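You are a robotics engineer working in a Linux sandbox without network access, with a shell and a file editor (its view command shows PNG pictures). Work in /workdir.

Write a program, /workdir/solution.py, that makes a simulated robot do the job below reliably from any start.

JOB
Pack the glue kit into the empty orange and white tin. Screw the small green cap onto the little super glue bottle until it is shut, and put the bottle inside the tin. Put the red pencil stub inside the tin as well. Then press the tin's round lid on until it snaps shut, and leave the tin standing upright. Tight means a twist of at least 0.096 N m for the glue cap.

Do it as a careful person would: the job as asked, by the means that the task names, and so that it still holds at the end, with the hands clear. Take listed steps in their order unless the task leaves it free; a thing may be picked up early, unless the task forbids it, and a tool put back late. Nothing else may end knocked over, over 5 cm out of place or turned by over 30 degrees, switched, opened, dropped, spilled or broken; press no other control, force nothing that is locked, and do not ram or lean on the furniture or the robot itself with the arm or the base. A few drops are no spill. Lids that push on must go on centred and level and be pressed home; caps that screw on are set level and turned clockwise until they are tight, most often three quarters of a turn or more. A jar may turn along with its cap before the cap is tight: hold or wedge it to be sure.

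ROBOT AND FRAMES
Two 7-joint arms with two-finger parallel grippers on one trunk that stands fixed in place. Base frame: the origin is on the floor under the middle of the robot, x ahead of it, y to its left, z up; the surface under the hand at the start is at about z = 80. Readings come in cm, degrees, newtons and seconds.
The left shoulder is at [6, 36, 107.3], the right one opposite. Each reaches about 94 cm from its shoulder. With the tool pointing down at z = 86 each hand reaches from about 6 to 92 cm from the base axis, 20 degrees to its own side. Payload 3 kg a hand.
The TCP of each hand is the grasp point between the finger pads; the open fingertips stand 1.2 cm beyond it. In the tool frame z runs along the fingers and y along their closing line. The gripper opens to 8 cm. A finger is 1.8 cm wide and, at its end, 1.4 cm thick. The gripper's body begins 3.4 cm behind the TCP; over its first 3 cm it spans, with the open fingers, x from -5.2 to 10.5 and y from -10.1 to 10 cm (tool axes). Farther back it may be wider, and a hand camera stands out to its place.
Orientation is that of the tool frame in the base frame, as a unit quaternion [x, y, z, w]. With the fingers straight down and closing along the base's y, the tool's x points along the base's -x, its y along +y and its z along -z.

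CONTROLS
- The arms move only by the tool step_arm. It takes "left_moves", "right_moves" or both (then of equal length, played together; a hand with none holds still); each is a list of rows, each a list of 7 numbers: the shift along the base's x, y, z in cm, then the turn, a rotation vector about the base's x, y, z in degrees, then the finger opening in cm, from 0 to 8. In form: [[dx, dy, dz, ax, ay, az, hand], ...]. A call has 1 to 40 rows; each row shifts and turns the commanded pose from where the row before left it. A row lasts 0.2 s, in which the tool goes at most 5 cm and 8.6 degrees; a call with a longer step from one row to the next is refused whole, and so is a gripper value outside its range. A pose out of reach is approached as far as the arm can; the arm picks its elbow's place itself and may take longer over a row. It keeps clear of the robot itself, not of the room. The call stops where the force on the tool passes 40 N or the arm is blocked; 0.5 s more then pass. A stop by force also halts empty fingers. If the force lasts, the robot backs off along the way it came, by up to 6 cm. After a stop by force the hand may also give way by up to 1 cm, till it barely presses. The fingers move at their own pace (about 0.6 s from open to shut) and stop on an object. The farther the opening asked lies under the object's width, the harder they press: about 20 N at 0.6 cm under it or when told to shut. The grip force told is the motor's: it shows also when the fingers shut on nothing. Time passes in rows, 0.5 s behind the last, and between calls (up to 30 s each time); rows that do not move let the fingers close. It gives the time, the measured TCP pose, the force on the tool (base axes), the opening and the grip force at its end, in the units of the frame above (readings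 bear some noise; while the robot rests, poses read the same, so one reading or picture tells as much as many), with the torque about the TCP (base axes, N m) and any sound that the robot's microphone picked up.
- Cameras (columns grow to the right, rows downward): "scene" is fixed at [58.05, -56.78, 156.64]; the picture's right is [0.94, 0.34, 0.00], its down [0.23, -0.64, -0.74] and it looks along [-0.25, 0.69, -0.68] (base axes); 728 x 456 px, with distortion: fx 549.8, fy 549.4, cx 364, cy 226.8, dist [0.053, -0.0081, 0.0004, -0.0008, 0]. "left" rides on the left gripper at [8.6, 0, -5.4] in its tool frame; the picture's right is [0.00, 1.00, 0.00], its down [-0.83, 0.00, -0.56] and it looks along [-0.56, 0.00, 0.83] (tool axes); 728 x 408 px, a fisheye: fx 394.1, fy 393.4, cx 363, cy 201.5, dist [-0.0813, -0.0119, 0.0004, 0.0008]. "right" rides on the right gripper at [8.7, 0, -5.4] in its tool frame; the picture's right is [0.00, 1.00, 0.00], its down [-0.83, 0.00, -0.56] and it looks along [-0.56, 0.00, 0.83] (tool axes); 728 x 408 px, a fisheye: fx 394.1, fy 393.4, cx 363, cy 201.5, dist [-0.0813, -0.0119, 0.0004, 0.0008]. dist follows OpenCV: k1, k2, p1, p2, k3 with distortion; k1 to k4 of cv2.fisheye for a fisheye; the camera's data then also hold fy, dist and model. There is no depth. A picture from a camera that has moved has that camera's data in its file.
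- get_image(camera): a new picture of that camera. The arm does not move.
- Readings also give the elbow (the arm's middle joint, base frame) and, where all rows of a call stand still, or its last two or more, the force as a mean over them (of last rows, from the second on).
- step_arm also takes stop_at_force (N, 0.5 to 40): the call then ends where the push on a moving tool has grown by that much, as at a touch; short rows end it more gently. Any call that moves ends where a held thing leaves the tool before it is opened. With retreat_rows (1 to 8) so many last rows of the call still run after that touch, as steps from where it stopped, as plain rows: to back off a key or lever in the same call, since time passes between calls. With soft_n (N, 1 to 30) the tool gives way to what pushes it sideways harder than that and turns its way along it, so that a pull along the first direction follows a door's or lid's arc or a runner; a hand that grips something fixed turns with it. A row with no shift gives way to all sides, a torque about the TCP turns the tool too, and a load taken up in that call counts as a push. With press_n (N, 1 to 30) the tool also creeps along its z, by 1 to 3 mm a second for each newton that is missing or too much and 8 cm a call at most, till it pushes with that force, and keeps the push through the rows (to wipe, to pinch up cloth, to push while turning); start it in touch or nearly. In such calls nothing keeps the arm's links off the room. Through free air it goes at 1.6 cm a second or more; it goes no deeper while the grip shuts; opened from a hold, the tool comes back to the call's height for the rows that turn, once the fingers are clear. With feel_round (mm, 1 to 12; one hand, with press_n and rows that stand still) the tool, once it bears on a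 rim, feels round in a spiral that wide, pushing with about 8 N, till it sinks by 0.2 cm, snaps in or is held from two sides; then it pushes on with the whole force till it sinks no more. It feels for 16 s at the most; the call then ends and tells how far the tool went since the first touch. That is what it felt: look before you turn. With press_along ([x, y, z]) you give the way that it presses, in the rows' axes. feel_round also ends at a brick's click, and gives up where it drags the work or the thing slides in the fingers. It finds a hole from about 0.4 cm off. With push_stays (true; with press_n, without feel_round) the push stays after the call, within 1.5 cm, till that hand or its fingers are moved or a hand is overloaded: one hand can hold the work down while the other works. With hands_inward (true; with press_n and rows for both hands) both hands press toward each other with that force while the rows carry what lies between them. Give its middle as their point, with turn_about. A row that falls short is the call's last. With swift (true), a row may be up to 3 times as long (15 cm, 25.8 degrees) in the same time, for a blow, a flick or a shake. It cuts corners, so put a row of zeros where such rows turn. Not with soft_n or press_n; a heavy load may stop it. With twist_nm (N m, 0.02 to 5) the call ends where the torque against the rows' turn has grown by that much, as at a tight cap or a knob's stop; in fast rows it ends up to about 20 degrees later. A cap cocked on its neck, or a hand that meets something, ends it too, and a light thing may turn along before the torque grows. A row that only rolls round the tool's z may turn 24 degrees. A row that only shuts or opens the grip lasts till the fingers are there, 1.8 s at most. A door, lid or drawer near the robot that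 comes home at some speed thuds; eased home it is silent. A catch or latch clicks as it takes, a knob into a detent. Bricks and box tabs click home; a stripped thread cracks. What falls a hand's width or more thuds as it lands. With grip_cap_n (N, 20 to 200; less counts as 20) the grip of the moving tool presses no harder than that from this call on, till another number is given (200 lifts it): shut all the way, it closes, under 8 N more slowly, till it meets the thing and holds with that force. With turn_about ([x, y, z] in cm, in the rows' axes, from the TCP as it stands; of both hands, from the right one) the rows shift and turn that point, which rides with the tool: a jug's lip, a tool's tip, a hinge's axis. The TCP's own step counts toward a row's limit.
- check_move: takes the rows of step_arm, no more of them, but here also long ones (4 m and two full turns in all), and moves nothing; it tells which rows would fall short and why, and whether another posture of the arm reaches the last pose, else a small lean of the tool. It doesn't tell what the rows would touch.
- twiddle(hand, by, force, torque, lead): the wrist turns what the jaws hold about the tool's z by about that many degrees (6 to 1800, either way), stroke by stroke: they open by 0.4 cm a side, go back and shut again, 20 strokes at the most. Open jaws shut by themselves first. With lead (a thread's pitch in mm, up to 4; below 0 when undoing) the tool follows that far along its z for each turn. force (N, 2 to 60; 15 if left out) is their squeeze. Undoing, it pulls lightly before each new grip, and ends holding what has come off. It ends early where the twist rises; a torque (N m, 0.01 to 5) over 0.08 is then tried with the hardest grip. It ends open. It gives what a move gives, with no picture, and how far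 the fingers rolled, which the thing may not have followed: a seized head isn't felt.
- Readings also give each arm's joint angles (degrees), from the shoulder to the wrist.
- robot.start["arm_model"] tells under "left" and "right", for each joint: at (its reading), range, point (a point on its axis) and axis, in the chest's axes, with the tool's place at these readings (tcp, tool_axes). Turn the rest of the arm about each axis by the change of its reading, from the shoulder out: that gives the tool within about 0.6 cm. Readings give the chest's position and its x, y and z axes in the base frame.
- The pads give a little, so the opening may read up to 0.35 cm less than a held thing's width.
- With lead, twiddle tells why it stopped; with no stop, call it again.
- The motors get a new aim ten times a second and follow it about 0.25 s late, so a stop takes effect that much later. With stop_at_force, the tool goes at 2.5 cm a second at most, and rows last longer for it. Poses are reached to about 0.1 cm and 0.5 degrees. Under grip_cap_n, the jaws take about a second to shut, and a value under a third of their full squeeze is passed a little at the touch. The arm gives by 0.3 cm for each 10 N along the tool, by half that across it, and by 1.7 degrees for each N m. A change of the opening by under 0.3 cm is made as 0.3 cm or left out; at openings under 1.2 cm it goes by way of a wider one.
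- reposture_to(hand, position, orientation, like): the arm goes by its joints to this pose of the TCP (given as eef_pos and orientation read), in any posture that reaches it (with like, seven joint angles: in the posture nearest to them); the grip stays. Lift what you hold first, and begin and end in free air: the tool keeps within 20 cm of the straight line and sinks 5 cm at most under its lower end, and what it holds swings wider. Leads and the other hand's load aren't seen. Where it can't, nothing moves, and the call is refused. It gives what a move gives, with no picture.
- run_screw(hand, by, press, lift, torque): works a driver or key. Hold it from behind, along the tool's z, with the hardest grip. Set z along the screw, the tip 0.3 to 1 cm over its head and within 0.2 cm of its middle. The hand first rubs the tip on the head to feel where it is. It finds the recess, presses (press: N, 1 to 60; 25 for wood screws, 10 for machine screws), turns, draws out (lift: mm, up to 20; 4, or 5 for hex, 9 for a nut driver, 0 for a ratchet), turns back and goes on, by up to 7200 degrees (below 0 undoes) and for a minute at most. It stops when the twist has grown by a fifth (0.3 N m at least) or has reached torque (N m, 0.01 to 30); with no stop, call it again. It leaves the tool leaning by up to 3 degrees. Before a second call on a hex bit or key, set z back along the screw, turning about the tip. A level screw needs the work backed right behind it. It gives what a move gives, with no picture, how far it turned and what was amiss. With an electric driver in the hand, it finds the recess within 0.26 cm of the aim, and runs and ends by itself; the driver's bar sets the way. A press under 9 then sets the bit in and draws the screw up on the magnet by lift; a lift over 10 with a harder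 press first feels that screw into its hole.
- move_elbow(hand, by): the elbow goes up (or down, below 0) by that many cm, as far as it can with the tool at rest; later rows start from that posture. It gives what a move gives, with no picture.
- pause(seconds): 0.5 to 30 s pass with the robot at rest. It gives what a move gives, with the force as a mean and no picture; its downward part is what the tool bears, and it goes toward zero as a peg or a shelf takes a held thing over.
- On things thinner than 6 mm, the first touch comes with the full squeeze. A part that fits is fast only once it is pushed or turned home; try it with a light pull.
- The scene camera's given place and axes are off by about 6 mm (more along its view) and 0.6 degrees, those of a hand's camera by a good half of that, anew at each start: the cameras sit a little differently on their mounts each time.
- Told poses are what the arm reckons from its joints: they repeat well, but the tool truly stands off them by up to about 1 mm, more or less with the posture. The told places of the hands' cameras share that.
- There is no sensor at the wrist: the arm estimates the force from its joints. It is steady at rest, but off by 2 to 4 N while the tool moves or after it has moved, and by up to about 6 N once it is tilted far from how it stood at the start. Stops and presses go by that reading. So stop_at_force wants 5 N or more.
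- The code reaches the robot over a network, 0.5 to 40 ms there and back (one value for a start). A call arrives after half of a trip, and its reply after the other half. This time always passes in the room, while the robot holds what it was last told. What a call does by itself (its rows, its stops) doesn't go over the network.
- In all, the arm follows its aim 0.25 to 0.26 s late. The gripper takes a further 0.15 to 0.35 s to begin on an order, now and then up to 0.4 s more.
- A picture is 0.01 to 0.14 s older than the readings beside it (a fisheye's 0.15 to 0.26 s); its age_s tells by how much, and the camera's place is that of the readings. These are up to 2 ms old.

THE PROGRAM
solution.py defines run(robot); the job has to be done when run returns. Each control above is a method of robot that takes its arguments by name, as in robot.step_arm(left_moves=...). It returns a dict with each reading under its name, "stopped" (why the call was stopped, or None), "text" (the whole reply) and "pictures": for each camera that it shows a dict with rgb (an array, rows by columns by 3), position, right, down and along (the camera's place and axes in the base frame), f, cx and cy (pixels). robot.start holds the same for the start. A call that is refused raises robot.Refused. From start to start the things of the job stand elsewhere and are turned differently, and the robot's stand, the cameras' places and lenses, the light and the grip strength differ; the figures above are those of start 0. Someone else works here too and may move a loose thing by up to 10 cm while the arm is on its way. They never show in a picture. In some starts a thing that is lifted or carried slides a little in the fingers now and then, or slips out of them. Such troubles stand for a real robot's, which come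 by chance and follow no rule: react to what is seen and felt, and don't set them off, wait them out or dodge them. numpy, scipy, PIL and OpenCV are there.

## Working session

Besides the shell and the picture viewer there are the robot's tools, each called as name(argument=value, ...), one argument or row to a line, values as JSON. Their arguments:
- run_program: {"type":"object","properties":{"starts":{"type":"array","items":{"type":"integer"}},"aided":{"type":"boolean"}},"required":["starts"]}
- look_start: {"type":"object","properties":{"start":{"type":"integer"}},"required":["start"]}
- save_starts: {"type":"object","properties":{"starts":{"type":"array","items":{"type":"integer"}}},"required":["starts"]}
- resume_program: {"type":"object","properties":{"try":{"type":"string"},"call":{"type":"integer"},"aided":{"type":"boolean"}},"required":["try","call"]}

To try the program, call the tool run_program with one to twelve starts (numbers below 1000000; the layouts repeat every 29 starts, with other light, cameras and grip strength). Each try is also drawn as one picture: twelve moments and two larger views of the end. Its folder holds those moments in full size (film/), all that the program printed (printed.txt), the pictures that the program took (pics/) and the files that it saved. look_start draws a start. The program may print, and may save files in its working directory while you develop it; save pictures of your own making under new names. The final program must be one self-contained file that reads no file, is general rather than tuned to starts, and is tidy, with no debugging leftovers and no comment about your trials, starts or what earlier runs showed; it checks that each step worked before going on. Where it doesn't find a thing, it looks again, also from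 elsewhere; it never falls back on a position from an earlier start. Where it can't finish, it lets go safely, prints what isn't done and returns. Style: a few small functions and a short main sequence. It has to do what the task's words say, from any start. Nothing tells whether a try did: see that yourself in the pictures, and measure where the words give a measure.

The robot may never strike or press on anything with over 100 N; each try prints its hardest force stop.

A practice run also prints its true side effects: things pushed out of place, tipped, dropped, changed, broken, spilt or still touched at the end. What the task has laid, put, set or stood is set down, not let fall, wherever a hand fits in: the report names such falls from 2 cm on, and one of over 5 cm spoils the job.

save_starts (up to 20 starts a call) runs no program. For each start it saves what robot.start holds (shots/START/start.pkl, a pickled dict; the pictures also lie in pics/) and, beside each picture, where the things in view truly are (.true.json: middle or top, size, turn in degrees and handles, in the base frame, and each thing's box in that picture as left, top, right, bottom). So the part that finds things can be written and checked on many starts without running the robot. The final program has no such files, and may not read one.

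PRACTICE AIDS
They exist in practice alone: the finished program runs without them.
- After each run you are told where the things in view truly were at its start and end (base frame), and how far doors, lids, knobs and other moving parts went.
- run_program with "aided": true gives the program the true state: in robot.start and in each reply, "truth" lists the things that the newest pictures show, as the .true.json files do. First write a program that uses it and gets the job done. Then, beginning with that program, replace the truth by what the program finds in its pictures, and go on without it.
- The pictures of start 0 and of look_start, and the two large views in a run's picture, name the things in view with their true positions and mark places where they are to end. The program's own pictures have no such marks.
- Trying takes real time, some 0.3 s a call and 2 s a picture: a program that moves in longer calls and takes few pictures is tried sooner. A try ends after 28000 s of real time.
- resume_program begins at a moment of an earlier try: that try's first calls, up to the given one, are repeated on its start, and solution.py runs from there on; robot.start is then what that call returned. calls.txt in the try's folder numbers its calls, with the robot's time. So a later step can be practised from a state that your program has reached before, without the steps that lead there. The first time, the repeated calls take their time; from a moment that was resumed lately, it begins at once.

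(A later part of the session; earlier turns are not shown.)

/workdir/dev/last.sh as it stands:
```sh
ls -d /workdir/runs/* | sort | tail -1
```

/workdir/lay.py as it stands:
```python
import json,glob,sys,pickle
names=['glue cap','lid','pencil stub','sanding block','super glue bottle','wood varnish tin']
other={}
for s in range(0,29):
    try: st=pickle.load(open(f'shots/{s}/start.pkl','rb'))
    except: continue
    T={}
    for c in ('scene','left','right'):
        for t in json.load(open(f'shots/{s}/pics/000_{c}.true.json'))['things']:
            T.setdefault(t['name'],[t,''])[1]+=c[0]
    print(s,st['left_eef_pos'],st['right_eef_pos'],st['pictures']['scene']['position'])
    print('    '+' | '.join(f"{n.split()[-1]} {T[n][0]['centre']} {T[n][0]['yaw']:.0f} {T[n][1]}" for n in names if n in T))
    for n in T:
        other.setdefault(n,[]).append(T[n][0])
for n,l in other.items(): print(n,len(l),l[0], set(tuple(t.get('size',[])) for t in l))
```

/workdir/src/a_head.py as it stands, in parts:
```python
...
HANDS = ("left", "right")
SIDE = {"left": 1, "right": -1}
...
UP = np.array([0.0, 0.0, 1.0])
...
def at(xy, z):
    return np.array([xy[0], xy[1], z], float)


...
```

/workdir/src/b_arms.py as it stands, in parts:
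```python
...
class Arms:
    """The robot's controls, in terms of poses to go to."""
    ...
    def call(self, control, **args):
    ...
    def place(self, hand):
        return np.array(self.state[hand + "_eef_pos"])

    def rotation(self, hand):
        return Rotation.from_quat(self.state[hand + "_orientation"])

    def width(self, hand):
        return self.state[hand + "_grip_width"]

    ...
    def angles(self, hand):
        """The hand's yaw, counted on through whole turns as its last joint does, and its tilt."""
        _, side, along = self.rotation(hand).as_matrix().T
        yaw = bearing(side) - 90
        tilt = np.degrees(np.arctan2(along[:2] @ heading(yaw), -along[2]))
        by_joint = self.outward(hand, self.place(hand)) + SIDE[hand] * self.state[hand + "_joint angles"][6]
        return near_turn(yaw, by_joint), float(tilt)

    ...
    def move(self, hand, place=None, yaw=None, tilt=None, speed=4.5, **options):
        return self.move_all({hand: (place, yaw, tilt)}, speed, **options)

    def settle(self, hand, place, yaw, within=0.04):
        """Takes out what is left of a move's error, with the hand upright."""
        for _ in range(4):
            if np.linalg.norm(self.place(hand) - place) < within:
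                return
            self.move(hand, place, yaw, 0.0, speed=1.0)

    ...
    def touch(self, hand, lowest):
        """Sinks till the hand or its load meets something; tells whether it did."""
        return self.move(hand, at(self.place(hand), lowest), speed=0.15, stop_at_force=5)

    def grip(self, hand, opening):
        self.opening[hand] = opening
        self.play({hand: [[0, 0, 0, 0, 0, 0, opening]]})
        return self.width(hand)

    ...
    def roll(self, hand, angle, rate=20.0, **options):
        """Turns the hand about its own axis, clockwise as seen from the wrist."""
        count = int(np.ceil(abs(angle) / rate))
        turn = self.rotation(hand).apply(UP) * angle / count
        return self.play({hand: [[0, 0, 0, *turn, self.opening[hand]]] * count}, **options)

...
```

View /tmp/m.png

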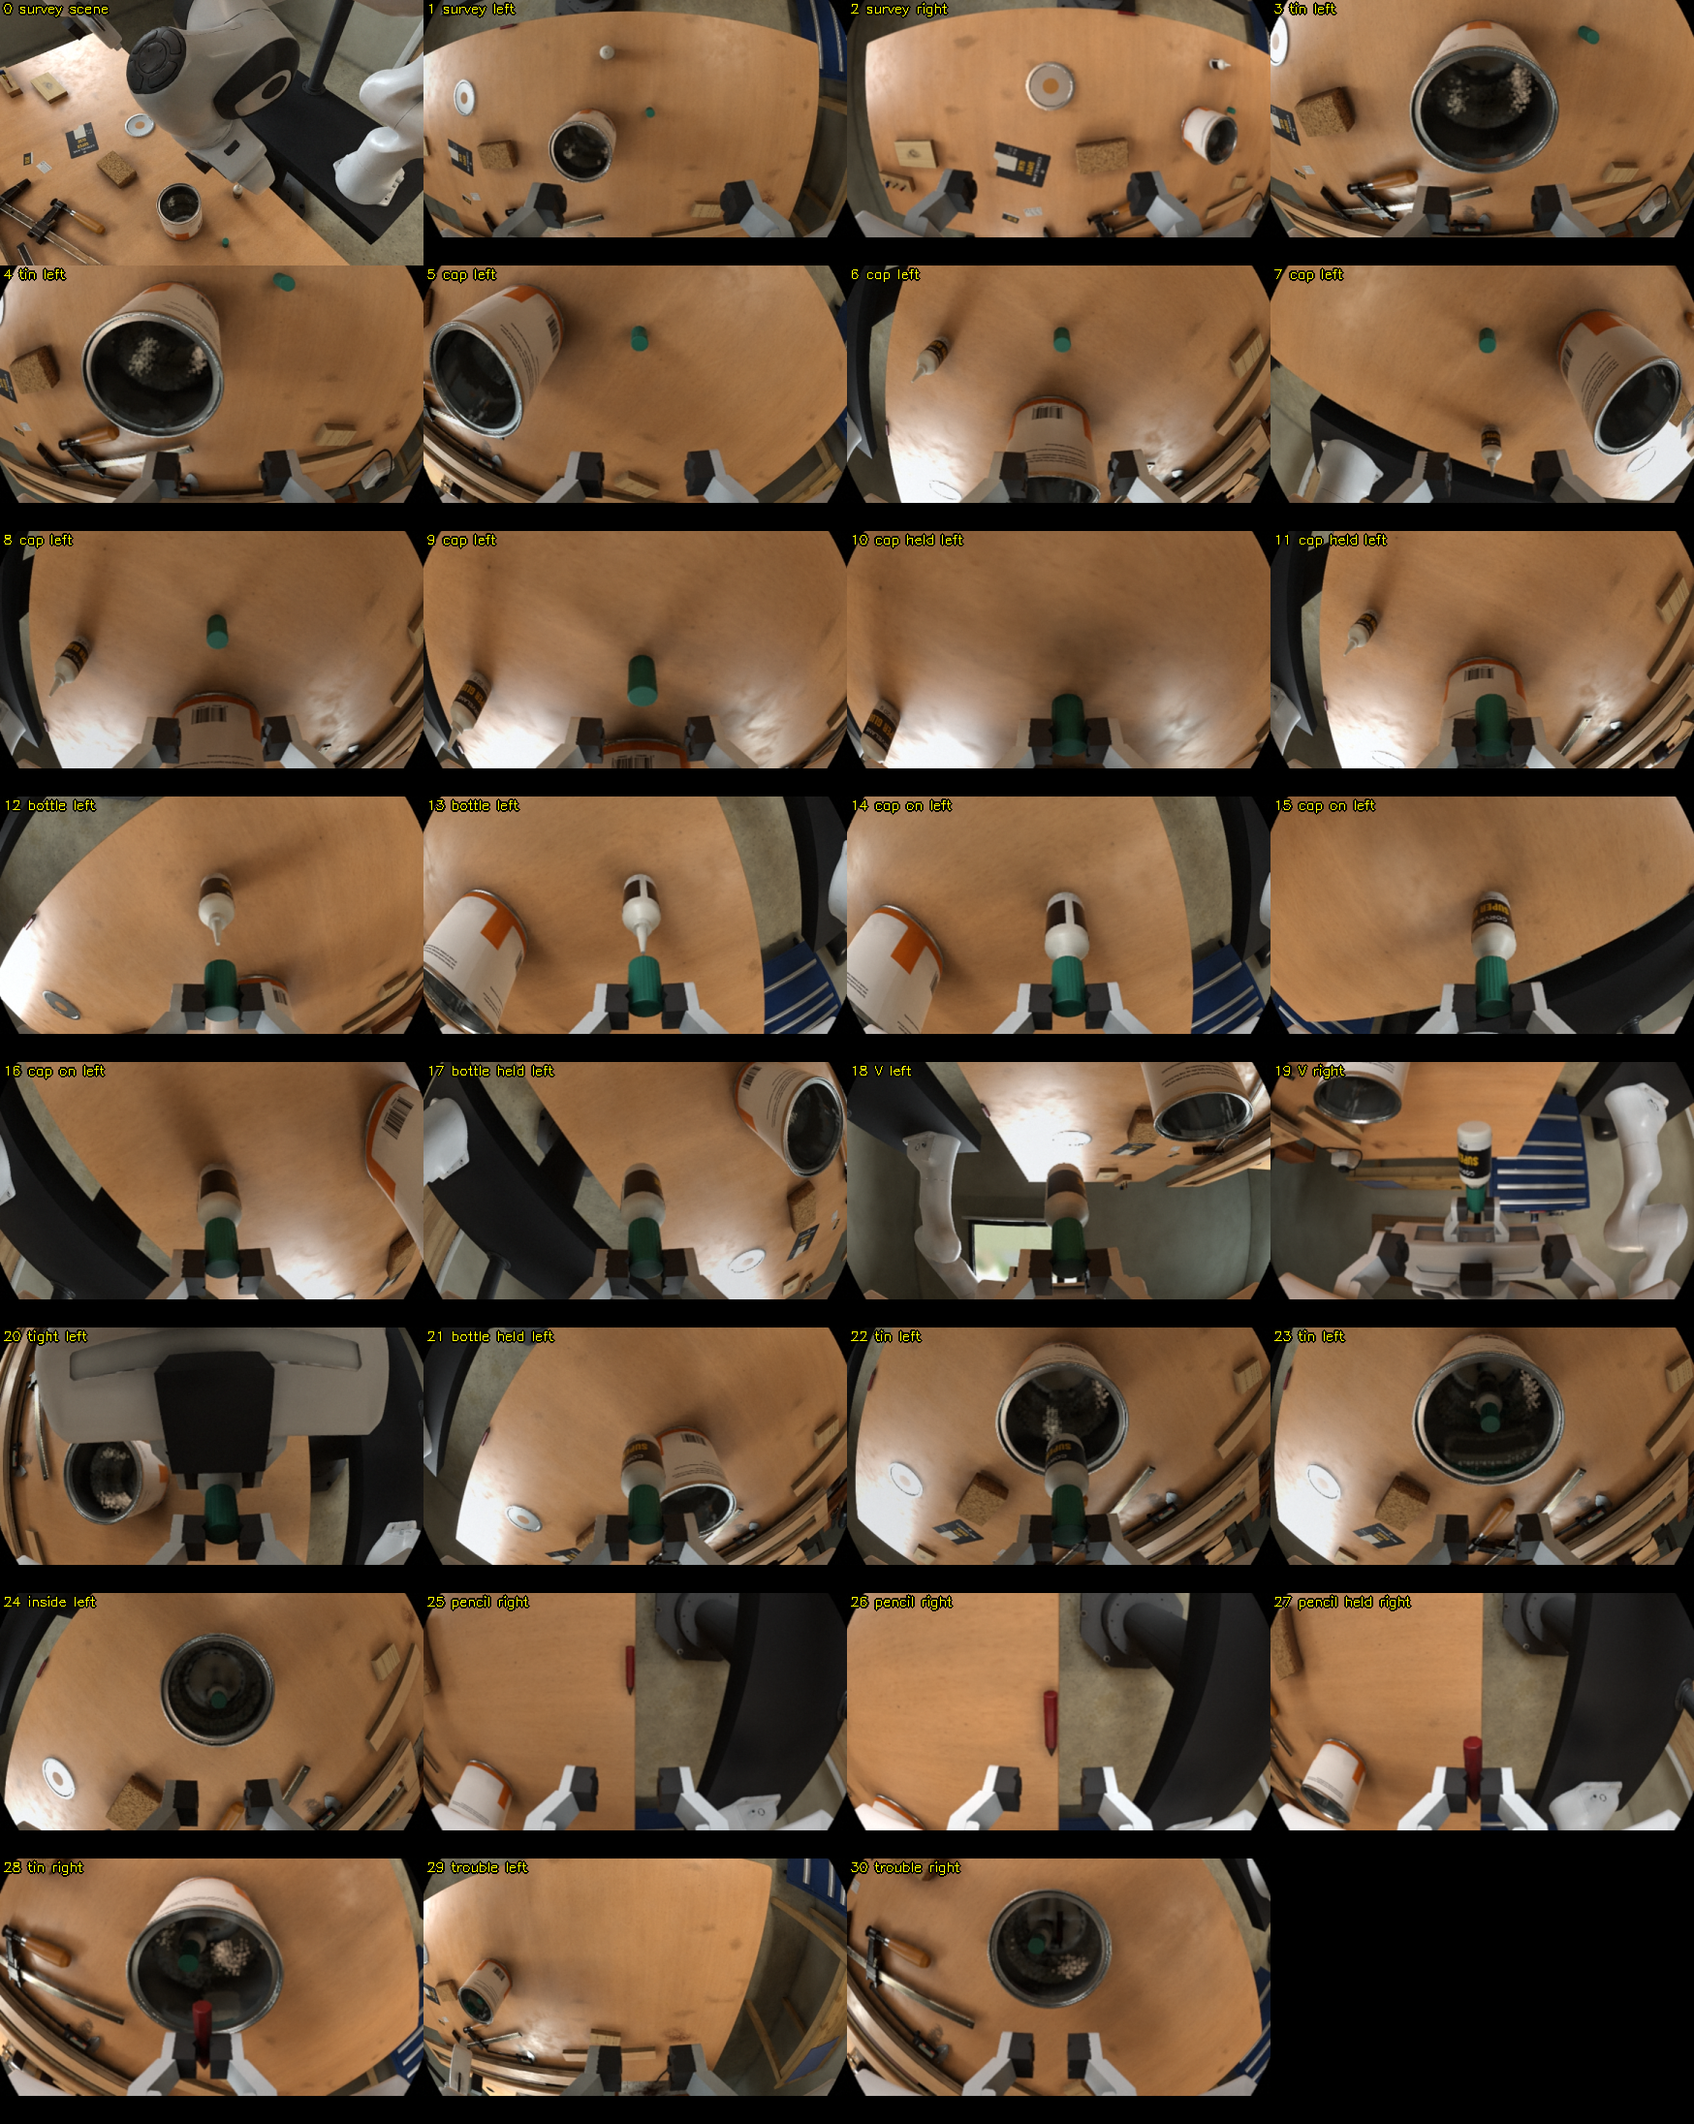

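```bash
cd /workdir && ls runs/015_start2 runs/015_start2/film | head -40; cat runs/015_start2/log.txt; tail -30 runs/015_start2/calls.txt; cat runs/015_start0/log.txt; python3 lay.py | head -40
```

```text
runs/015_start2:
calls.txt
film
film.png
log.txt
pics
printed.txt
shots.pkl
solution.py

runs/015_start2/film:
00_0s.png
01_1s.png
02_13s.png
03_20s.png
04_25s.png
05_38s.png
06_45s.png
07_56s.png
08_61s.png
09_67s.png
10_77s.png
11_82s.png
15.70 tin moved tin [58.1, 7.0, 85.8] yaw 0.00 tilt 0 [80.0, 91.7]
cap grip 1.54 33.00
29.80 lifted [57.02 20.03 97.99] w 1.54 cap [57.0, 20.0, 96.6] yaw -90.00 tilt 0 [95.2, 98.0]
33.40 carried [69.61 33.4  92.47] w 1.54 cap [69.7, 33.4, 91.1] yaw -7.00 tilt 0 [89.7, 92.5]
36.40 turned [69.56 33.37 91.67] w 1.54 cap [69.6, 33.4, 90.3] yaw 83.00 tilt 0 [88.9, 91.7]
touch [69.63, 33.33, 88.35]
44.70  cap [69.7, 33.4, 86.9] yaw 83.00 tilt 0 [85.5, 88.4]
stroke [69.68, 33.34, 88.21]
50.60  cap [69.7, 33.3, 86.8] yaw 173.00 tilt 0 [85.4, 88.2]
50.60  bottle [69.7, 33.3, 83.9] yaw -123.00 tilt 0 [80.0, 87.8]
stroke [69.87, 33.29, 88.19]
61.40  cap [69.9, 33.3, 86.8] yaw -7.00 tilt 1 [85.3, 88.2]
61.40  bottle [69.9, 33.2, 83.9] yaw 129.00 tilt 1 [80.0, 87.8]
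62.90 lifted [ 69.76  33.31 100.57] w 1.56 bottle [69.8, 33.3, 96.3] yaw 129.00 tilt 0 [92.3, 100.2]
66.80 V [ 57.99  17.92 101.94] w 1.56 bottle [58.0, 14.8, 99.0] yaw 142.00 tilt 46 [95.0, 103.0]
body grip 2.43
twist True 7.80
twist True 9.42
twist True 5.93
rel 198.00 
78.50 TROUBLE the robot refused step_arm: row 1 steps farther than a row can; nothing moved  [57.98, 17.89, 101.91] 1.56 [58.02, 5.4, 106.3] 6.96
41 40.5 s step_arm
42 41.2 s step_arm
43 41.9 s step_arm
44 42.6 s step_arm
45 44.7 s step_arm
46 44.7 s get_image
47 50.6 s step_arm
48 50.6 s get_image
49 52.2 s step_arm
50 55.5 s step_arm
51 56.2 s step_arm
52 57.3 s step_arm
53 61.4 s step_arm
54 61.4 s get_image
55 62.9 s step_arm
56 62.9 s get_image
57 66.8 s step_arm
58 66.8 s get_image
59 66.8 s get_image
60 68.5 s step_arm
61 69.8 s step_arm
62 71.8 s step_arm
63 74.2 s step_arm
64 75.9 s step_arm
65 75.9 s get_image
66 77.4 s step_arm
67 78.5 s step_arm
68 78.5 s get_image
69 78.5 s get_image
70 82.0 s pause
16.30 tin moved tin [37.8, -0.5, 85.8] yaw 121.00 tilt 0 [80.0, 91.7]
cap grip 1.58 19.80
41.90 lifted [52.01 30.02 97.95] w 1.58 cap [52.0, 30.0, 96.6] yaw -90.00 tilt 0 [95.2, 98.0]
45.00 carried [59.01 43.9  92.6 ] w 1.58 cap [59.0, 43.9, 91.2] yaw -145.00 tilt 0 [89.8, 92.6]
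47.90 turned [58.99 43.85 91.56] w 1.58 cap [59.0, 43.9, 90.2] yaw -55.00 tilt 0 [88.8, 91.6]
touch [59.0, 43.9, 88.29]
56.90  cap [59.0, 43.9, 87.0] yaw -55.00 tilt 0 [85.5, 88.4]
stroke [59.09, 43.87, 88.12]
62.80  cap [59.1, 43.9, 86.8] yaw 35.00 tilt 0 [85.4, 88.2]
62.80  bottle [59.1, 43.9, 83.9] yaw 31.00 tilt 0 [80.0, 87.8]
stroke [59.24, 43.89, 88.02]
73.60  cap [59.2, 43.9, 86.8] yaw -144.00 tilt 0 [85.4, 88.2]
73.60  bottle [59.2, 43.9, 83.9] yaw -66.00 tilt 0 [80.0, 87.8]
75.20 lifted [ 59.08  43.9  100.69] w 1.6 bottle [59.1, 44.0, 96.5] yaw -66.00 tilt 1 [92.6, 100.5]
79.00 V [ 58.08  17.89 101.98] w 1.6 bottle [58.1, 15.0, 99.0] yaw -69.00 tilt 45 [95.1, 102.9]
body grip 2.47
twist True 2.35
twist True 7.76
rel 262.00 
88.70 TROUBLE the robot refused step_arm: row 1 steps farther than a row can; nothing moved  [58.01, 17.92, 101.93] 1.60 [57.92, 5.38, 106.34] 7.04
96.80 end cap [49.5, 22.0, 115.8] yaw -63.00 tilt 22 [114.1, 117.6]
96.80 end bottle [48.4, 21.9, 113.2] yaw 27.00 tilt 22 [108.9, 117.4]
96.80 end tin [37.8, -0.5, 85.8] yaw 121.00 tilt 0 [80.0, 91.7]
96.80 end lid [48.0, -18.0, 80.2] yaw -90.00 tilt 0 [80.0, 80.3]
96.80 end pencil [48.5, 16.2, 80.4] yaw -35.00 tilt 0 [80.0, 80.8]
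0 [40.58, 32.93, 117.29] [48.5, -1.76, 119.93] [ 58.05 -56.78 156.64]
    cap [52.0, 30.0, 81.4] -90 slr | lid [48.0, -18.0, 80.2] -90 slr | stub [48.5, 16.2, 80.4] -35 slr | block [62.5, -7.0, 81.5] -82 slr | bottle [59.0, 43.9, 83.9] 48 slr | tin [38.9, -1.5, 85.8] 120 slr
1 [41.83, 33.3, 116.83] [58.07, -8.88, 115.09] [ 71.17  43.55 162.1 ]
    cap [52.0, 25.0, 81.4] -90 slr | lid [48.0, -23.0, 80.2] -90 slr | stub [32.0, -6.7, 80.4] 90 slr | block [62.5, -12.0, 81.5] -82 slr | bottle [40.5, 17.0, 83.9] 144 slr | tin [56.8, 13.0, 85.8] 94 slr
2 [53.95, 34.31, 119.34] [59.54, -11.73, 116.57] [128.25  26.04 191.14]
    cap [57.0, 20.0, 81.4] -90 slr | lid [53.0, -28.0, 80.2] -90 slr | stub [43.4, -1.0, 80.4] 167 slr | block [67.5, -17.0, 81.5] -82 slr | bottle [69.6, 33.4, 83.9] -116 slr | tin [54.0, 8.1, 85.8] 0 slr
3 [56.76, 35.55, 121.27] [55.28, -22.04, 118.55] [122.74  -2.45 153.69]
    cap [57.0, 20.0, 81.4] -90 slr | lid [53.0, -28.0, 80.2] -90 slr | stub [51.8, -37.2, 80.4] -43 slr | block [67.5, -17.0, 81.5] -82 slr | bottle [47.6, 16.4, 83.9] -133 slr | tin [74.8, 17.0, 85.8] 0 slr
4 [62.69, 29.09, 119.01] [56.24, -23.82, 119.44] [118.32  25.52 193.74]
    cap [52.0, 20.0, 81.4] -90 slr | lid [48.0, -28.0, 80.2] -90 slr | stub [42.2, -37.1, 80.4] -126 slr | block [62.5, -17.0, 81.5] -82 slr | bottle [59.7, 16.4, 83.9] 106 slr | tin [51.9, 0.4, 85.8] 174 slr
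5 [60.03, 26.77, 115.96] [57.65, -20.43, 116.25] [ 93.26   4.54 162.72]
    cap [52.0, 25.0, 81.4] -90 slr | lid [48.0, -23.0, 80.2] -90 slr | stub [39.5, -24.6, 80.4] 180 slr | block [62.5, -12.0, 81.5] -82 slr | bottle [44.2, 16.6, 83.9] 38 slr | tin [59.4, 1.4, 85.8] -100 slr
6 [54.34, 36.35, 119.46] [61.03, -11.41, 114.23] [ 81.38  46.55 161.07]
    cap [52.0, 20.0, 81.4] -90 slr | lid [48.0, -28.0, 80.2] -90 slr | stub [42.0, -15.0, 80.4] -144 slr | block [62.5, -17.0, 81.5] -82 slr | bottle [49.8, 25.3, 83.9] -142 slr | tin [37.9, 2.4, 85.8] 129 slr
7 [63.73, 15.05, 118.22] [60.26, -34.98, 119.38] [ 94.68  -7.76 165.41]
    cap [52.0, 20.0, 81.4] -90 slr | lid [48.0, -28.0, 80.2] -90 slr | stub [37.4, -30.7, 80.4] 114 slr | block [62.5, -17.0, 81.5] -82 slr | bottle [59.7, 15.3, 83.9] 153 slr | tin [38.4, -13.7, 85.8] 63 slr
8 [57.53, 30.81, 119.17] [58.78, -22.01, 118.25] [103.33 -10.65 155.08]
    cap [57.0, 25.0, 81.4] -90 slr | lid [53.0, -23.0, 80.2] -90 slr | stub [41.5, -15.8, 80.4] 85 slr | block [67.5, -12.0, 81.5] -82 slr | bottle [49.1, 14.0, 83.9] -130 slr | tin [62.8, 5.5, 85.8] 1 slr
9 [61.59, 29.5, 118.1] [50.77, -21.1, 123.59] [ 89.71  -0.51 167.67]
    cap [52.0, 25.0, 81.4] -90 slr | lid [48.0, -23.0, 80.2] -90 slr | stub [39.7, -4.1, 80.4] 18 slr | block [62.5, -12.0, 81.5] -82 slr | bottle [62.9, -2.5, 83.9] -160 slr | tin [50.9, 2.3, 85.8] 91 slr
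10 [55.82, 35.69, 119.92] [56.32, -18.56, 117.88] [121.27  14.97 187.73]
    cap [52.0, 25.0, 81.4] -90 slr | lid [48.0, -23.0, 80.2] -90 slr | stub [36.3, -25.6, 80.4] -13 slr | block [62.5, -12.0, 81.5] -82 slr | bottle [46.8, 21.3, 83.9] 41 slr | tin [49.0, 6.5, 85.8] 89 slr
11 [49.93, 38.54, 115.06] [56.72, -0.1, 120.23] [ 89.48  21.31 165.97]
    cap [52.0, 25.0, 81.4] -90 slr | stub [38.4, 9.7, 80.4] -62 slr | block [62.5, -12.0, 81.5] -82 slr | bottle [41.4, 26.4, 83.9] 9 slr | tin [53.4, 13.8, 85.8] -112 slr
12 [50.04, 15.76, 116.21] [53.85, -24.46, 116.5] [ 78.98 -10.77 165.17]
    cap [52.0, 20.0, 81.4] -90 slr | lid [48.0, -28.0, 80.2] -90 slr | stub [41.0, -12.8, 80.4] -153 slr | block [62.5, -17.0, 81.5] -82 slr | bottle [39.8, 7.1, 83.9] 53 slr | tin [48.6, -2.2, 85.8] -84 slr
13 [38.13, 40.2, 121.99] [52.31, -3.98, 120.77] [ 88.12  37.65 165.36]
    cap [47.0, 30.0, 81.4] -90 slr | lid [43.0, -18.0, 80.2] -90 slr | stub [32.1, 10.6, 80.4] 43 slr | block [57.5, -7.0, 81.5] -82 slr | bottle [52.3, 44.3, 83.9] 132 slr | tin [39.8, -1.3, 85.8] -70 slr
14 [40.3, 35.2, 113.58] [48.47, -1.91, 116.65] [ 94.81 -34.61 163.89]
    cap [52.0, 30.0, 81.4] -90 slr | lid [48.0, -18.0, 80.2] -90 slr | stub [48.1, 18.5, 80.4] 148 slr | block [62.5, -7.0, 81.5] -82 slr | bottle [76.2, 32.3, 83.9] 170 slr | tin [41.9, 3.4, 85.8] 162 slr
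super glue bottle 15 {'name': 'super glue bottle', 'centre': [59.0, 43.9, 83.9], 'size': [2.6, 2.6, 7.8], 'yaw': 48.0, 'tilt': 0, 'foot_top_z': [80.0, 87.8], 'box': [520, 164, 536, 196]} {(2.6, 2.6, 7.8)}
wood varnish tin 15 {'name': 'wood varnish tin', 'centre': [38.9, -1.5, 85.8], 'size': [10.6, 10.6, 11.7], 'yaw': 120.0, 'tilt': 0, 'foot_top_z': [80.0, 91.7], 'box': [336, 256, 405, 353]} {(10.6, 10.6, 11.7)}
pencil stub 15 {'name': 'pencil stub', 'centre': [48.5, 16.2, 80.4], 'size': [5.0, 0.8, 0.8], 'yaw': -35.0, 'tilt': 0, 'foot_top_z': [80.0, 80.8], 'box': [439, 258, 458, 275]} {(5.0, 0.8, 0.8)}
glue cap 15 {'name': 'glue cap', 'centre': [52.0, 30.0, 81.4], 'size': [1.6, 1.6, 2.8], 'yaw': -90.0, 'tilt': 0, 'foot_top_z': [80.0, 82.8], 'box': [477, 214, 488, 229]} {(1.6, 1.6, 2.8)}
sanding block 15 {'name': 'sanding block', 'centre': [62.5, -7.0, 81.5], 'size': [11.0, 6.2, 3.0], 'yaw': -82.0, 'tilt': 0, 'foot_top_z': [80.0, 83.0], 'box': [481, 352, 529, 433]} {(11.0, 6.2, 3.0)}
lid 14 {'name': 'lid', 'centre': [48.0, -18.0, 80.2], 'size': [10.5, 10.5, 0.4], 'yaw': -90.0, 'tilt': 0, 'foot_top_z': [80.0, 80.3], 'box': [357, 398, 426, 458]} {(10.5, 10.5, 0.4)}
bar clamp screw handle 8 {'name': 'bar clamp screw handle', 'centre': [76.4, -2.9, 81.3], 'handles': [[75.6, -1.0, 81.3]], 'moves': 'turns', 'axis': [0.37, -0.93, 0.0], 'pivot': [80.2, -12.6, 81.3], 'now': 0.0, 'shut_open': [-432.0, 4032.0], 'box': [93, 349, 181, 404]} {()}
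bar clamp pad 6 {'name': 'bar clamp pad', 'centre': [80.6, -13.6, 81.3], 'moves': 'slides', 'axis': [0.37, -0.93, 0.0], 'now': 0.0, 'shut_open': [-0.3, 2.8], 'box': [86, 341, 99, 355]} {()}
torn glue card 10 {'name': 'torn glue card', 'centre': [65.6, -29.7, 80.0], 'size': [8.5, 11.8, 0.1], 'yaw': -15.0, 'tilt': 0, 'foot_top_z': [80.0, 80.1], 'box': [112, 210, 170, 273]} {(8.5, 11.8, 0.1)}
bar clamp clutch lever 2 {'name': 'bar clamp clutch lever', 'centre': [83.1, -7.9, 81.3], 'handles': [[82.7, -7.7, 81.3]], 'moves': 'turns', 'axis': [0.0, 0.0, 1.0], 'pivot': [84.7, -7.6, 81.3], 'now': -0.0, 'shut_open': [0.0, 14.0], 'box': [81, 378, 100, 391]} {()}
```

```bash
cd /workdir && sed -n 55,66p runs/015_start2/calls.txt && cat > dev/util.py <<'E'
import pickle, os
_log=open('log.txt','w')
def log(*a):
    _log.write(' '.join(str(np.round(x,3).tolist()) if isinstance(x,np.ndarray) else (f'{x:.3f}' if isinstance(x,float) else str(x)) for x in a)+'\n'); _log.flush()
N={'cap':'glue cap','bottle':'super glue bottle','tin':'wood varnish tin','lid':'lid','pencil':'pencil stub'}
TR={}; SH=[]
def shoot(a,cam,tag):
    rep=a.call('get_image',camera=cam); tr={t['name']:t for t in rep.get('truth',[])}; TR.update(tr)
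    p=dict(rep['pictures'][cam]); p['tag']=tag; p['truth']={k:TR.get(v) for k,v in N.items()}; p['seen']=[k for k,v in N.items() if v in tr]; p['cam']=cam
    if cam!='scene': p['tcp']=a.place(cam); p['quat']=a.state[cam+'_orientation']; p['width']=a.width(cam)
    SH.append(p); return p
def T(n): return np.array(TR[N[n]]['centre'])
def tr(a,n,tag=''):
    t=TR[N[n]]; log(a.state['t'],tag,n,t['centre'],'yaw',t['yaw'],'tilt',t['tilt'],t['foot_top_z'])
def dump():
    for p in SH:
        if 'rgb' in p: p['png']=cv2.imencode('.png',p.pop('rgb'))[1]
    pickle.dump(SH,open('shots.pkl','wb'))
E
cat > dev/e1.py <<'E'
def run(robot):
    a=Arms(robot.__class__ and robot) if 'arm_model' in robot.start else None
    if a is None:
        robot.start['arm_model']={h:{'point':[[6,36*SIDE[h],0]]} for h in HANDS}; a=Arms(robot)
    a.opening={'left':0,'right':0}
    h,o='left','right'
    ax=a.rotation(h).apply(UP); r0=a.rotation(h); q0=a.rotation(o)
    def rep(tag):
        s=a.state
        log(tag,'turn',float(np.degrees((a.rotation(h)*r0.inv()).as_rotvec()@ax)),'hold',float(np.degrees((a.rotation(o)*q0.inv()).as_rotvec()@ax)),'Tl',float(np.array(s['left_ft_torque'])@ax),'Tr',float(np.array(s['right_ft_torque'])@ax),'Fl',s['left_force'],'Fr',s['right_force'],a.width(h),a.width(o),a.sounds)
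    for i in range(3): a.call('pause',seconds=0.5); rep('rest')
    log(a.state['text'])
    for i in range(24):
        a.roll(h,3); rep('roll'); a.call('pause',seconds=0.5); rep('   pause')
        if i%3==2:
            shoot(a,h,'t'); log('rel',(TR[N['cap']]['yaw']-TR[N['bottle']]['yaw'])%360,TR[N['cap']],TR[N['bottle']]['yaw'])
    a.grip(h,3); rep('open'); a.call('pause',seconds=0.5); rep('open');shoot(a,h,'t'); log('rel',(TR[N['cap']]['yaw']-TR[N['bottle']]['yaw'])%360)
E
cat src/a_head.py src/b_arms.py dev/util.py dev/e1.py > solution.py
```

```text
55 62.9 s step_arm
56 62.9 s get_image
57 66.8 s step_arm
58 66.8 s get_image
59 66.8 s get_image
60 68.5 s step_arm
61 69.8 s step_arm
62 71.8 s step_arm
63 74.2 s step_arm
64 75.9 s step_arm
65 75.9 s get_image
66 77.4 s step_arm
```

resume_program(
  try="runs/015_start2",
  call=61,
  aided=true,
)

```text
start 2: the program ran to its end; ended at 117 s after 62 calls; force stops 0; side effects: super glue is still touched; picture: runs/016_start2/film.png
truly, at the start (base frame, cm): super glue bottle middle [69.6, 33.4, 83.9], turned -116.0 degrees; wood varnish tin middle [54.0, 8.1, 85.8], turned 0.0 degrees; pencil stub middle [43.4, -1.0, 80.4], turned 167.0 degrees; sanding block middle [67.5, -17.0, 81.5], turned -82.0 degrees; lid middle [53.0, -28.0, 80.2], turned -90.0 degrees; glue cap middle [57.0, 20.0, 81.4], turned -90.0 degrees; bar clamp screw handle middle [81.4, -7.9, 81.3], turned to 0.0 degrees (shut -432.0, open 4032.0); bar clamp pad middle [85.6, -18.6, 81.3], slid to 0.0 (shut -0.3, open 2.8); torn glue card middle [70.6, -34.7, 80.0], turned -15.0 degrees
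truly, at the end (base frame, cm): super glue bottle middle [58.0, 14.7, 99.0], turned 141.0 degrees; wood varnish tin middle [58.1, 7.0, 85.8], turned 0.0 degrees; pencil stub middle [43.4, -1.0, 80.4], turned 167.0 degrees; glue cap middle [58.0, 16.8, 101.0], turned -22.0 degrees; pine spacer block middle [81.5, 35.0, 80.9], turned -10.0 degrees; bar clamp screw handle middle [81.4, -7.9, 81.3], turned to 0.0 degrees (shut -432.0, open 4032.0); sanding block middle [67.5, -17.0, 81.5], turned -82.0 degrees; clamping batten middle [89.5, 35.0, 80.9], turned -84.0 degrees; bar clamp clutch lever middle [88.1, -12.9, 81.3], turned to -0.0 degrees (shut 0.0, open 14.0); digital caliper middle [95.4, -1.9, 80.4], turned -89.0 degrees
truly, parts that move: bar clamp screw handle turns from -432 (shut) to 4032 (open) degrees: 0 at the start, 0 to 0 on the way, 0 at the end; bar clamp pad slides from -3 (shut) to 28 (open) mm: 0 at the start, 0 to 0 on the way, 0 at the end; bar clamp clutch lever turns from 0 (shut) to 14 (open) degrees: -0 at the start, -0 to -0 on the way, -0 at the end; caliper slider slides from 0 (shut) to 150 (open) mm: 0 at the start, 0 to 0 on the way, 0 at the end; bar clamp jaw slides from 30 (shut) to 325 (open) mm: 122.5 at the start, 122.5 to 122.5 on the way, 122.5 at the end; caliper power button slides from 0 (shut) to 1 (open) mm: -0 at the start, -0 to -0 on the way, -0 at the end; caliper zero button slides from 0 (shut) to 1 (open) mm: -0 at the start, -0 to -0 on the way, -0 at the end
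```

```bash
cd /workdir && cat runs/016_start2/log.txt | cut -c1-170
```

```text
rest turn 0.000 hold -0.075 Tl 0.116 Tr 0.362 Fl [1.9, 4.1, -0.7] Fr [-2.5, 2.1, 2.2] 1.560 2.430 
rest turn 0.000 hold -0.075 Tl 0.102 Tr 0.362 Fl [1.9, 4.1, -0.7] Fr [-2.5, 2.1, 2.2] 1.560 2.430 
rest turn 0.000 hold -0.075 Tl 0.123 Tr 0.369 Fl [1.8, 4.1, -0.7] Fr [-2.4, 2.1, 2.2] 1.560 2.430 
t: 72.8
left_eef_pos: [57.93, 17.88, 101.96]
left_orientation: [0.654, 0.653, -0.272, 0.268]
left_force: [1.8, 4.1, -0.7]
left_mean force: [1.87, 4.14, -0.68]
left_ft_torque: [-0.29, 0.35, -0.52]
left_grip_width: 1.56
left_grip_force: 33.3
left_joint angles: [-23.4, 4.2, 32.1, 127.4, 53.9, 56.1, -116.0]
left_elbow: [16.21, 35.71, 138.31]
right_eef_pos: [58.0, 13.9, 97.85]
right_orientation: [0.653, -0.652, -0.272, -0.272]
right_force: [-2.4, 2.1, 2.2]
right_mean force: [-2.45, 2.06, 2.19]
right_ft_torque: [-0.22, -0.32, -0.2]
right_grip_width: 2.43
right_grip_force: 32.8
right_joint angles: [54.4, 28.2, -17.1, 102.0, 72.7, 42.3, -102.5]
right_elbow: [20.69, -19.61, 131.4]
chest position: [-0.02, 0.01, 107.31]
chest axes: [[1.0, 0.0, 0.0], [0.0, 1.0, 0.0], [0.0, 0.0, 1.0]]
roll turn 2.829 hold 0.107 Tl 0.003 Tr 0.433 Fl [0.0, 2.1, -1.5] Fr [-1.0, 3.8, 2.3] 1.560 2.430 
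   pause turn 3.118 hold 0.031 Tl -0.102 Tr 0.390 Fl [0.0, 3.1, -1.9] Fr [-0.7, 3.6, 2.4] 1.560 2.430 
roll turn 5.977 hold 0.107 Tl -0.018 Tr 0.440 Fl [-1.1, 3.1, -0.4] Fr [-0.6, 4.4, 1.5] 1.560 2.430 
   pause turn 6.056 hold 0.031 Tl -0.060 Tr 0.426 Fl [-0.9, 2.8, -0.6] Fr [-0.6, 4.7, 1.4] 1.560 2.430 
roll turn 8.894 hold 0.212 Tl 0.032 Tr 0.447 Fl [-1.0, 1.7, 0.1] Fr [-0.6, 5.1, 0.3] 1.560 2.430 
   pause turn 8.923 hold 0.138 Tl -0.031 Tr 0.412 Fl [-1.1, 2.0, -0.5] Fr [-0.4, 5.2, 0.6] 1.560 2.430 
rel 209.000 {'name': 'glue cap', 'centre': [58.0, 16.9, 100.9], 'size': [1.6, 1.6, 2.8], 'yaw': -10.0, 'tilt': 46, 'foot_top_z': [99.3, 102.6]} 141.000
roll turn 11.726 hold 0.138 Tl -0.019 Tr 0.433 Fl [-0.7, 1.3, 0.7] Fr [-0.4, 5.3, 1.3] 1.560 2.430 
   pause turn 11.909 hold 0.138 Tl -0.004 Tr 0.426 Fl [-0.4, 1.9, 0.3] Fr [-0.7, 5.3, 1.4] 1.560 2.430 
roll turn 14.578 hold 0.136 Tl -0.096 Tr 0.454 Fl [1.1, 3.4, -0.5] Fr [-1.6, 4.4, 1.3] 1.560 2.430 
   pause turn 14.578 hold 0.106 Tl -0.096 Tr 0.447 Fl [1.2, 3.7, -0.5] Fr [-1.7, 4.2, 1.3] 1.560 2.430 
roll turn 17.774 hold 0.181 Tl -0.039 Tr 0.581 Fl [2.3, 3.7, 0.0] Fr [-2.3, 4.2, 0.7] 1.560 2.430 
   pause turn 17.774 hold 0.318 Tl -0.046 Tr 0.567 Fl [2.6, 3.7, -0.2] Fr [-2.4, 4.1, 0.7] 1.560 2.430 
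rel 202.000 {'name': 'glue cap', 'centre': [58.0, 16.9, 100.9], 'size': [1.6, 1.6, 2.8], 'yaw': -17.0, 'tilt': 46, 'foot_top_z': [99.2, 102.7]} 141.000
roll turn 20.563 hold 0.318 Tl -0.095 Tr 0.610 Fl [1.8, 2.5, 0.4] Fr [-2.4, 5.2, 1.2] 1.560 2.430 
   pause turn 20.599 hold 0.181 Tl -0.074 Tr 0.610 Fl [2.0, 2.3, 0.6] Fr [-2.7, 5.4, 1.2] 1.560 2.430 
roll turn 23.719 hold 0.318 Tl -0.019 Tr 0.617 Fl [0.9, 0.9, -0.9] Fr [-2.5, 6.4, 0.6] 1.560 2.430 
   pause turn 23.780 hold 0.181 Tl -0.012 Tr 0.588 Fl [2.8, 1.7, -0.1] Fr [-4.1, 5.0, 0.5] 1.560 2.430 
roll turn 26.609 hold 0.181 Tl -0.053 Tr 0.609 Fl [2.7, 1.9, -0.9] Fr [-3.9, 4.3, 0.5] 1.560 2.430 
   pause turn 26.845 hold 0.331 Tl -0.089 Tr 0.602 Fl [2.4, 2.1, -0.6] Fr [-4.1, 4.2, 0.6] 1.560 2.430 
rel 196.000 {'name': 'glue cap', 'centre': [58.0, 16.8, 101.0], 'size': [1.6, 1.6, 2.8], 'yaw': -23.0, 'tilt': 46, 'foot_top_z': [99.2, 102.7]} 141.000
roll turn 29.704 hold 0.331 Tl -0.167 Tr 0.595 Fl [3.7, 1.3, -1.1] Fr [-4.9, 4.8, 0.4] 1.560 2.430 
   pause turn 29.704 hold 0.194 Tl -0.167 Tr 0.595 Fl [3.7, 1.3, -1.2] Fr [-4.9, 4.8, 0.5] 1.560 2.430 
roll turn 32.780 hold 0.255 Tl -0.167 Tr 0.637 Fl [3.5, 2.0, -0.9] Fr [-5.2, 3.3, 0.6] 1.560 2.430 
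   pause turn 32.780 hold 0.255 Tl -0.174 Tr 0.637 Fl [3.6, 2.2, -0.7] Fr [-5.4, 3.1, 0.6] 1.560 2.430 
roll turn 35.844 hold 0.181 Tl -0.076 Tr 0.545 Fl [3.4, 2.4, -1.5] Fr [-4.0, 3.0, 0.5] 1.560 2.430 
   pause turn 35.844 hold 0.107 Tl -0.104 Tr 0.552 Fl [2.8, 2.3, -0.8] Fr [-3.7, 3.1, 0.2] 1.560 2.430 
rel 197.000 {'name': 'glue cap', 'centre': [58.0, 16.8, 101.0], 'size': [1.6, 1.6, 2.8], 'yaw': -22.0, 'tilt': 46, 'foot_top_z': [99.2, 102.7]} 141.000
roll turn 38.919 hold 0.181 Tl -0.139 Tr 0.573 Fl [4.0, 0.6, -3.0] Fr [-3.9, 3.2, 0.7] 1.560 2.430 
   pause turn 38.919 hold 0.181 Tl -0.139 Tr 0.559 Fl [4.1, 0.5, -2.9] Fr [-3.8, 3.4, 0.9] 1.540 2.430 
roll turn 41.537 hold 0.119 Tl -0.089 Tr 0.601 Fl [5.0, 2.2, -3.2] Fr [-4.8, 3.2, 0.9] 1.560 2.430 
   pause turn 41.615 hold 0.181 Tl -0.103 Tr 0.580 Fl [4.9, 1.9, -2.8] Fr [-4.3, 3.1, 0.5] 1.560 2.430 
roll turn 44.599 hold 0.331 Tl -0.167 Tr 0.595 Fl [3.7, 1.0, -2.0] Fr [-3.8, 4.4, 0.6] 1.560 2.430 
   pause turn 44.599 hold 0.331 Tl -0.174 Tr 0.588 Fl [3.6, 1.1, -2.0] Fr [-3.7, 4.4, 0.6] 1.540 2.430 
rel 196.000 {'name': 'glue cap', 'centre': [58.0, 16.9, 101.0], 'size': [1.6, 1.6, 2.8], 'yaw': -23.0, 'tilt': 46, 'foot_top_z': [99.2, 102.7]} 141.000
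roll turn 47.653 hold 0.331 Tl -0.173 Tr 0.616 Fl [4.4, 1.7, -2.1] Fr [-3.5, 3.8, 0.2] 1.540 2.430 
   pause turn 47.653 hold 0.331 Tl -0.159 Tr 0.630 Fl [4.2, 1.9, -2.1] Fr [-3.5, 3.6, 0.2] 1.540 2.430 
roll turn 50.665 hold 0.224 Tl -0.126 Tr 0.666 Fl [3.6, 1.4, -1.9] Fr [-5.0, 4.4, 0.5] 1.540 2.430 
   pause turn 50.665 hold 0.331 Tl -0.111 Tr 0.666 Fl [3.6, 1.7, -2.0] Fr [-4.9, 4.6, 0.7] 1.540 2.430 
roll turn 53.631 hold 0.255 Tl -0.111 Tr 0.666 Fl [3.5, 1.5, -0.9] Fr [-4.7, 5.1, 1.3] 1.560 2.430 
   pause turn 53.617 hold 0.255 Tl -0.104 Tr 0.666 Fl [3.4, 1.3, -0.8] Fr [-4.7, 5.2, 1.3] 1.560 2.430 
rel 196.000 {'name': 'glue cap', 'centre': [58.0, 16.9, 101.0], 'size': [1.6, 1.6, 2.8], 'yaw': -23.0, 'tilt': 46, 'foot_top_z': [99.2, 102.7]} 141.000
roll turn 56.687 hold 0.194 Tl 0.010 Tr 0.637 Fl [3.1, 3.1, 0.3] Fr [-3.7, 3.9, 1.0] 1.560 2.430 
   pause turn 56.675 hold 0.256 Tl -0.069 Tr 0.673 Fl [3.6, 3.0, 0.3] Fr [-4.8, 3.9, 0.7] 1.560 2.430 
roll turn 59.695 hold 0.119 Tl -0.125 Tr 0.672 Fl [4.7, 3.8, 0.1] Fr [-5.6, 3.5, 0.7] 1.560 2.430 
   pause turn 59.695 hold 0.119 Tl -0.124 Tr 0.672 Fl [4.8, 3.8, 0.1] Fr [-5.7, 3.5, 0.7] 1.560 2.430 
roll turn 63.005 hold 0.224 Tl -0.075 Tr 0.673 Fl [4.4, 2.7, 0.5] Fr [-4.9, 4.4, 0.5] 1.560 2.430 
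   pause turn 63.005 hold 0.224 Tl -0.061 Tr 0.666 Fl [4.3, 2.9, 0.6] Fr [-4.7, 4.4, 0.5] 1.540 2.430 
rel 196.000 {'name': 'glue cap', 'centre': [58.0, 16.8, 101.0], 'size': [1.6, 1.6, 2.8], 'yaw': -23.0, 'tilt': 46, 'foot_top_z': [99.2, 102.7]} 141.000
roll turn 65.765 hold 0.256 Tl -0.089 Tr 0.666 Fl [3.0, 3.9, 1.0] Fr [-4.1, 4.3, 0.4] 1.560 2.430 
   pause turn 65.911 hold 0.107 Tl -0.075 Tr 0.652 Fl [3.3, 3.8, 0.6] Fr [-4.4, 4.6, 0.5] 1.540 2.430 
roll turn 68.841 hold 0.181 Tl 0.024 Tr 0.743 Fl [3.3, 2.8, -0.6] Fr [-5.0, 4.8, 0.8] 1.560 2.430 
   pause turn 68.841 hold 0.181 Tl 0.024 Tr 0.736 Fl [3.6, 2.7, -0.5] Fr [-5.2, 4.9, 0.8] 1.540 2.430 
roll turn 71.645 hold 0.256 Tl -0.174 Tr 0.722 Fl [3.4, 2.9, -1.2] Fr [-5.0, 4.2, 0.7] 1.560 2.430 
   pause turn 71.707 hold 0.256 Tl -0.166 Tr 0.708 Fl [3.9, 2.4, -1.3] Fr [-5.1, 4.7, 0.6] 1.560 2.430 
rel 196.000 {'name': 'glue cap', 'centre': [58.0, 16.8, 101.0], 'size': [1.6, 1.6, 2.8], 'yaw': -23.0, 'tilt': 46, 'foot_top_z': [99.2, 102.7]} 141.000
open turn 72.056 hold -0.150 Tl 0.102 Tr 0.503 Fl [1.3, 3.7, -1.7] Fr [-3.1, 2.8, 0.8] 2.950 2.430 
open turn 72.056 hold -0.150 Tl 0.116 Tr 0.503 Fl [1.4, 3.7, -1.7] Fr [-3.0, 2.8, 0.9] 2.950 2.430 
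rel 197.000
```

```bash
cd /workdir && sed -n 30,47p runs/015_start2/calls.txt && cat >> dev/util.py <<'E'
def resume(robot):
    if 'arm_model' not in robot.start: robot.start['arm_model']={h:{'point':[[6,36*SIDE[h],0]]} for h in HANDS}
    return Arms(robot)
E
cat > dev/e2.py <<'E'
def run(robot):
    a=resume(robot); a.opening={'left':0,'right':8}; h='left'
    yaw=a.angles(h)[0]
    try:
      for off,fr in (((0.1,0),2),((0,0.1),2),((-0.2,0),3),((0,0.2),3),((0.15,-0.15),4),((0.3,0),4),((0,-0.3),4)):
        a.move(h,at(a.place(h),91.0),speed=1); shoot(a,h,'over'); b=T('bottle'); tr(a,'bottle','before'); tr(a,'cap',str(a.place(h)))
        p=b[:2]+off
        a.move(h,at(p,90.9),yaw,0.0,speed=1); a.move(h,at(p,89.2),speed=0.8); a.settle(h,at(p,89.2),yaw)
        a.touch(h,87.8); shoot(a,h,'touch'); log('off',off,'touch',a.place(h)); tr(a,'cap'); tr(a,'bottle')
        r=a.call('step_arm',left_moves=[[0,0,0,0,0,0,0]]*3,press_n=8,feel_round=fr); log(r['stopped'],[l for l in r['text'].splitlines() if not l.startswith(('left_','right_','chest','t:'))])
        shoot(a,h,'felt'); log(a.place(h),a.state['left_force']); tr(a,'cap'); tr(a,'bottle'); log('')
    finally: dump()
E
cat src/a_head.py src/b_arms.py dev/util.py dev/e2.py > solution.py
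```

```text
30 29.8 s step_arm
31 29.8 s get_image
32 32.5 s step_arm
33 33.4 s step_arm
34 33.5 s get_image
35 36.4 s step_arm
36 36.4 s get_image
37 37.1 s step_arm
38 37.8 s step_arm
39 38.5 s step_arm
40 39.8 s step_arm
41 40.5 s step_arm
42 41.2 s step_arm
43 41.9 s step_arm
44 42.6 s step_arm
45 44.7 s step_arm
46 44.7 s get_image
47 50.6 s step_arm
```

resume_program(
  try="runs/015_start2",
  call=36,
  aided=true,
)

```text
start 2: the program ran to its end; ended at 205 s after 73 calls; force stops 0; side effects: super glue/cap is still touched; picture: runs/017_start2/film.png
truly, at the start (base frame, cm): super glue bottle middle [69.6, 33.4, 83.9], turned -116.0 degrees; wood varnish tin middle [54.0, 8.1, 85.8], turned 0.0 degrees; pencil stub middle [43.4, -1.0, 80.4], turned 167.0 degrees; sanding block middle [67.5, -17.0, 81.5], turned -82.0 degrees; lid middle [53.0, -28.0, 80.2], turned -90.0 degrees; glue cap middle [57.0, 20.0, 81.4], turned -90.0 degrees; bar clamp screw handle middle [81.4, -7.9, 81.3], turned to 0.0 degrees (shut -432.0, open 4032.0); bar clamp pad middle [85.6, -18.6, 81.3], slid to 0.0 (shut -0.3, open 2.8); torn glue card middle [70.6, -34.7, 80.0], turned -15.0 degrees
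truly, at the end (base frame, cm): super glue bottle middle [69.5, 34.0, 83.9], turned -93.0 degrees; wood varnish tin middle [58.1, 7.0, 85.8], turned 0.0 degrees; pencil stub middle [43.4, -1.0, 80.4], turned 167.0 degrees; glue cap middle [69.5, 34.0, 86.9], turned 88.0 degrees; pine spacer block middle [81.5, 35.0, 80.9], turned -10.0 degrees; clamping batten middle [89.5, 35.0, 80.9], turned -84.0 degrees; caliper slider middle [96.3, 5.1, 80.8], slid to 0.0 (shut 0.0, open 15.0); lid middle [53.0, -28.0, 80.2], turned -90.0 degrees; router plug middle [101.5, 61.5, 84.9], turned -90.0 degrees; bar clamp screw handle middle [81.4, -7.9, 81.3], turned to 0.0 degrees (shut -432.0, open 4032.0)
truly, parts that move: bar clamp screw handle turns from -432 (shut) to 4032 (open) degrees: 0 at the start, 0 to 0 on the way, 0 at the end; bar clamp pad slides from -3 (shut) to 28 (open) mm: 0 at the start, 0 to 0 on the way, 0 at the end; bar clamp clutch lever turns from 0 (shut) to 14 (open) degrees: -0 at the start, -0 to -0 on the way, -0 at the end; caliper slider slides from 0 (shut) to 150 (open) mm: 0 at the start, 0 to 0 on the way, 0 at the end; bar clamp jaw slides from 30 (shut) to 325 (open) mm: 122.5 at the start, 122.5 to 122.5 on the way, 122.5 at the end
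```

```bash
cd /workdir && cat $(dev/last.sh)/log.txt | cut -c1-300
```

```text
bash: dev/last.sh: Permission denied
cat: /log.txt: No such file or directory
```

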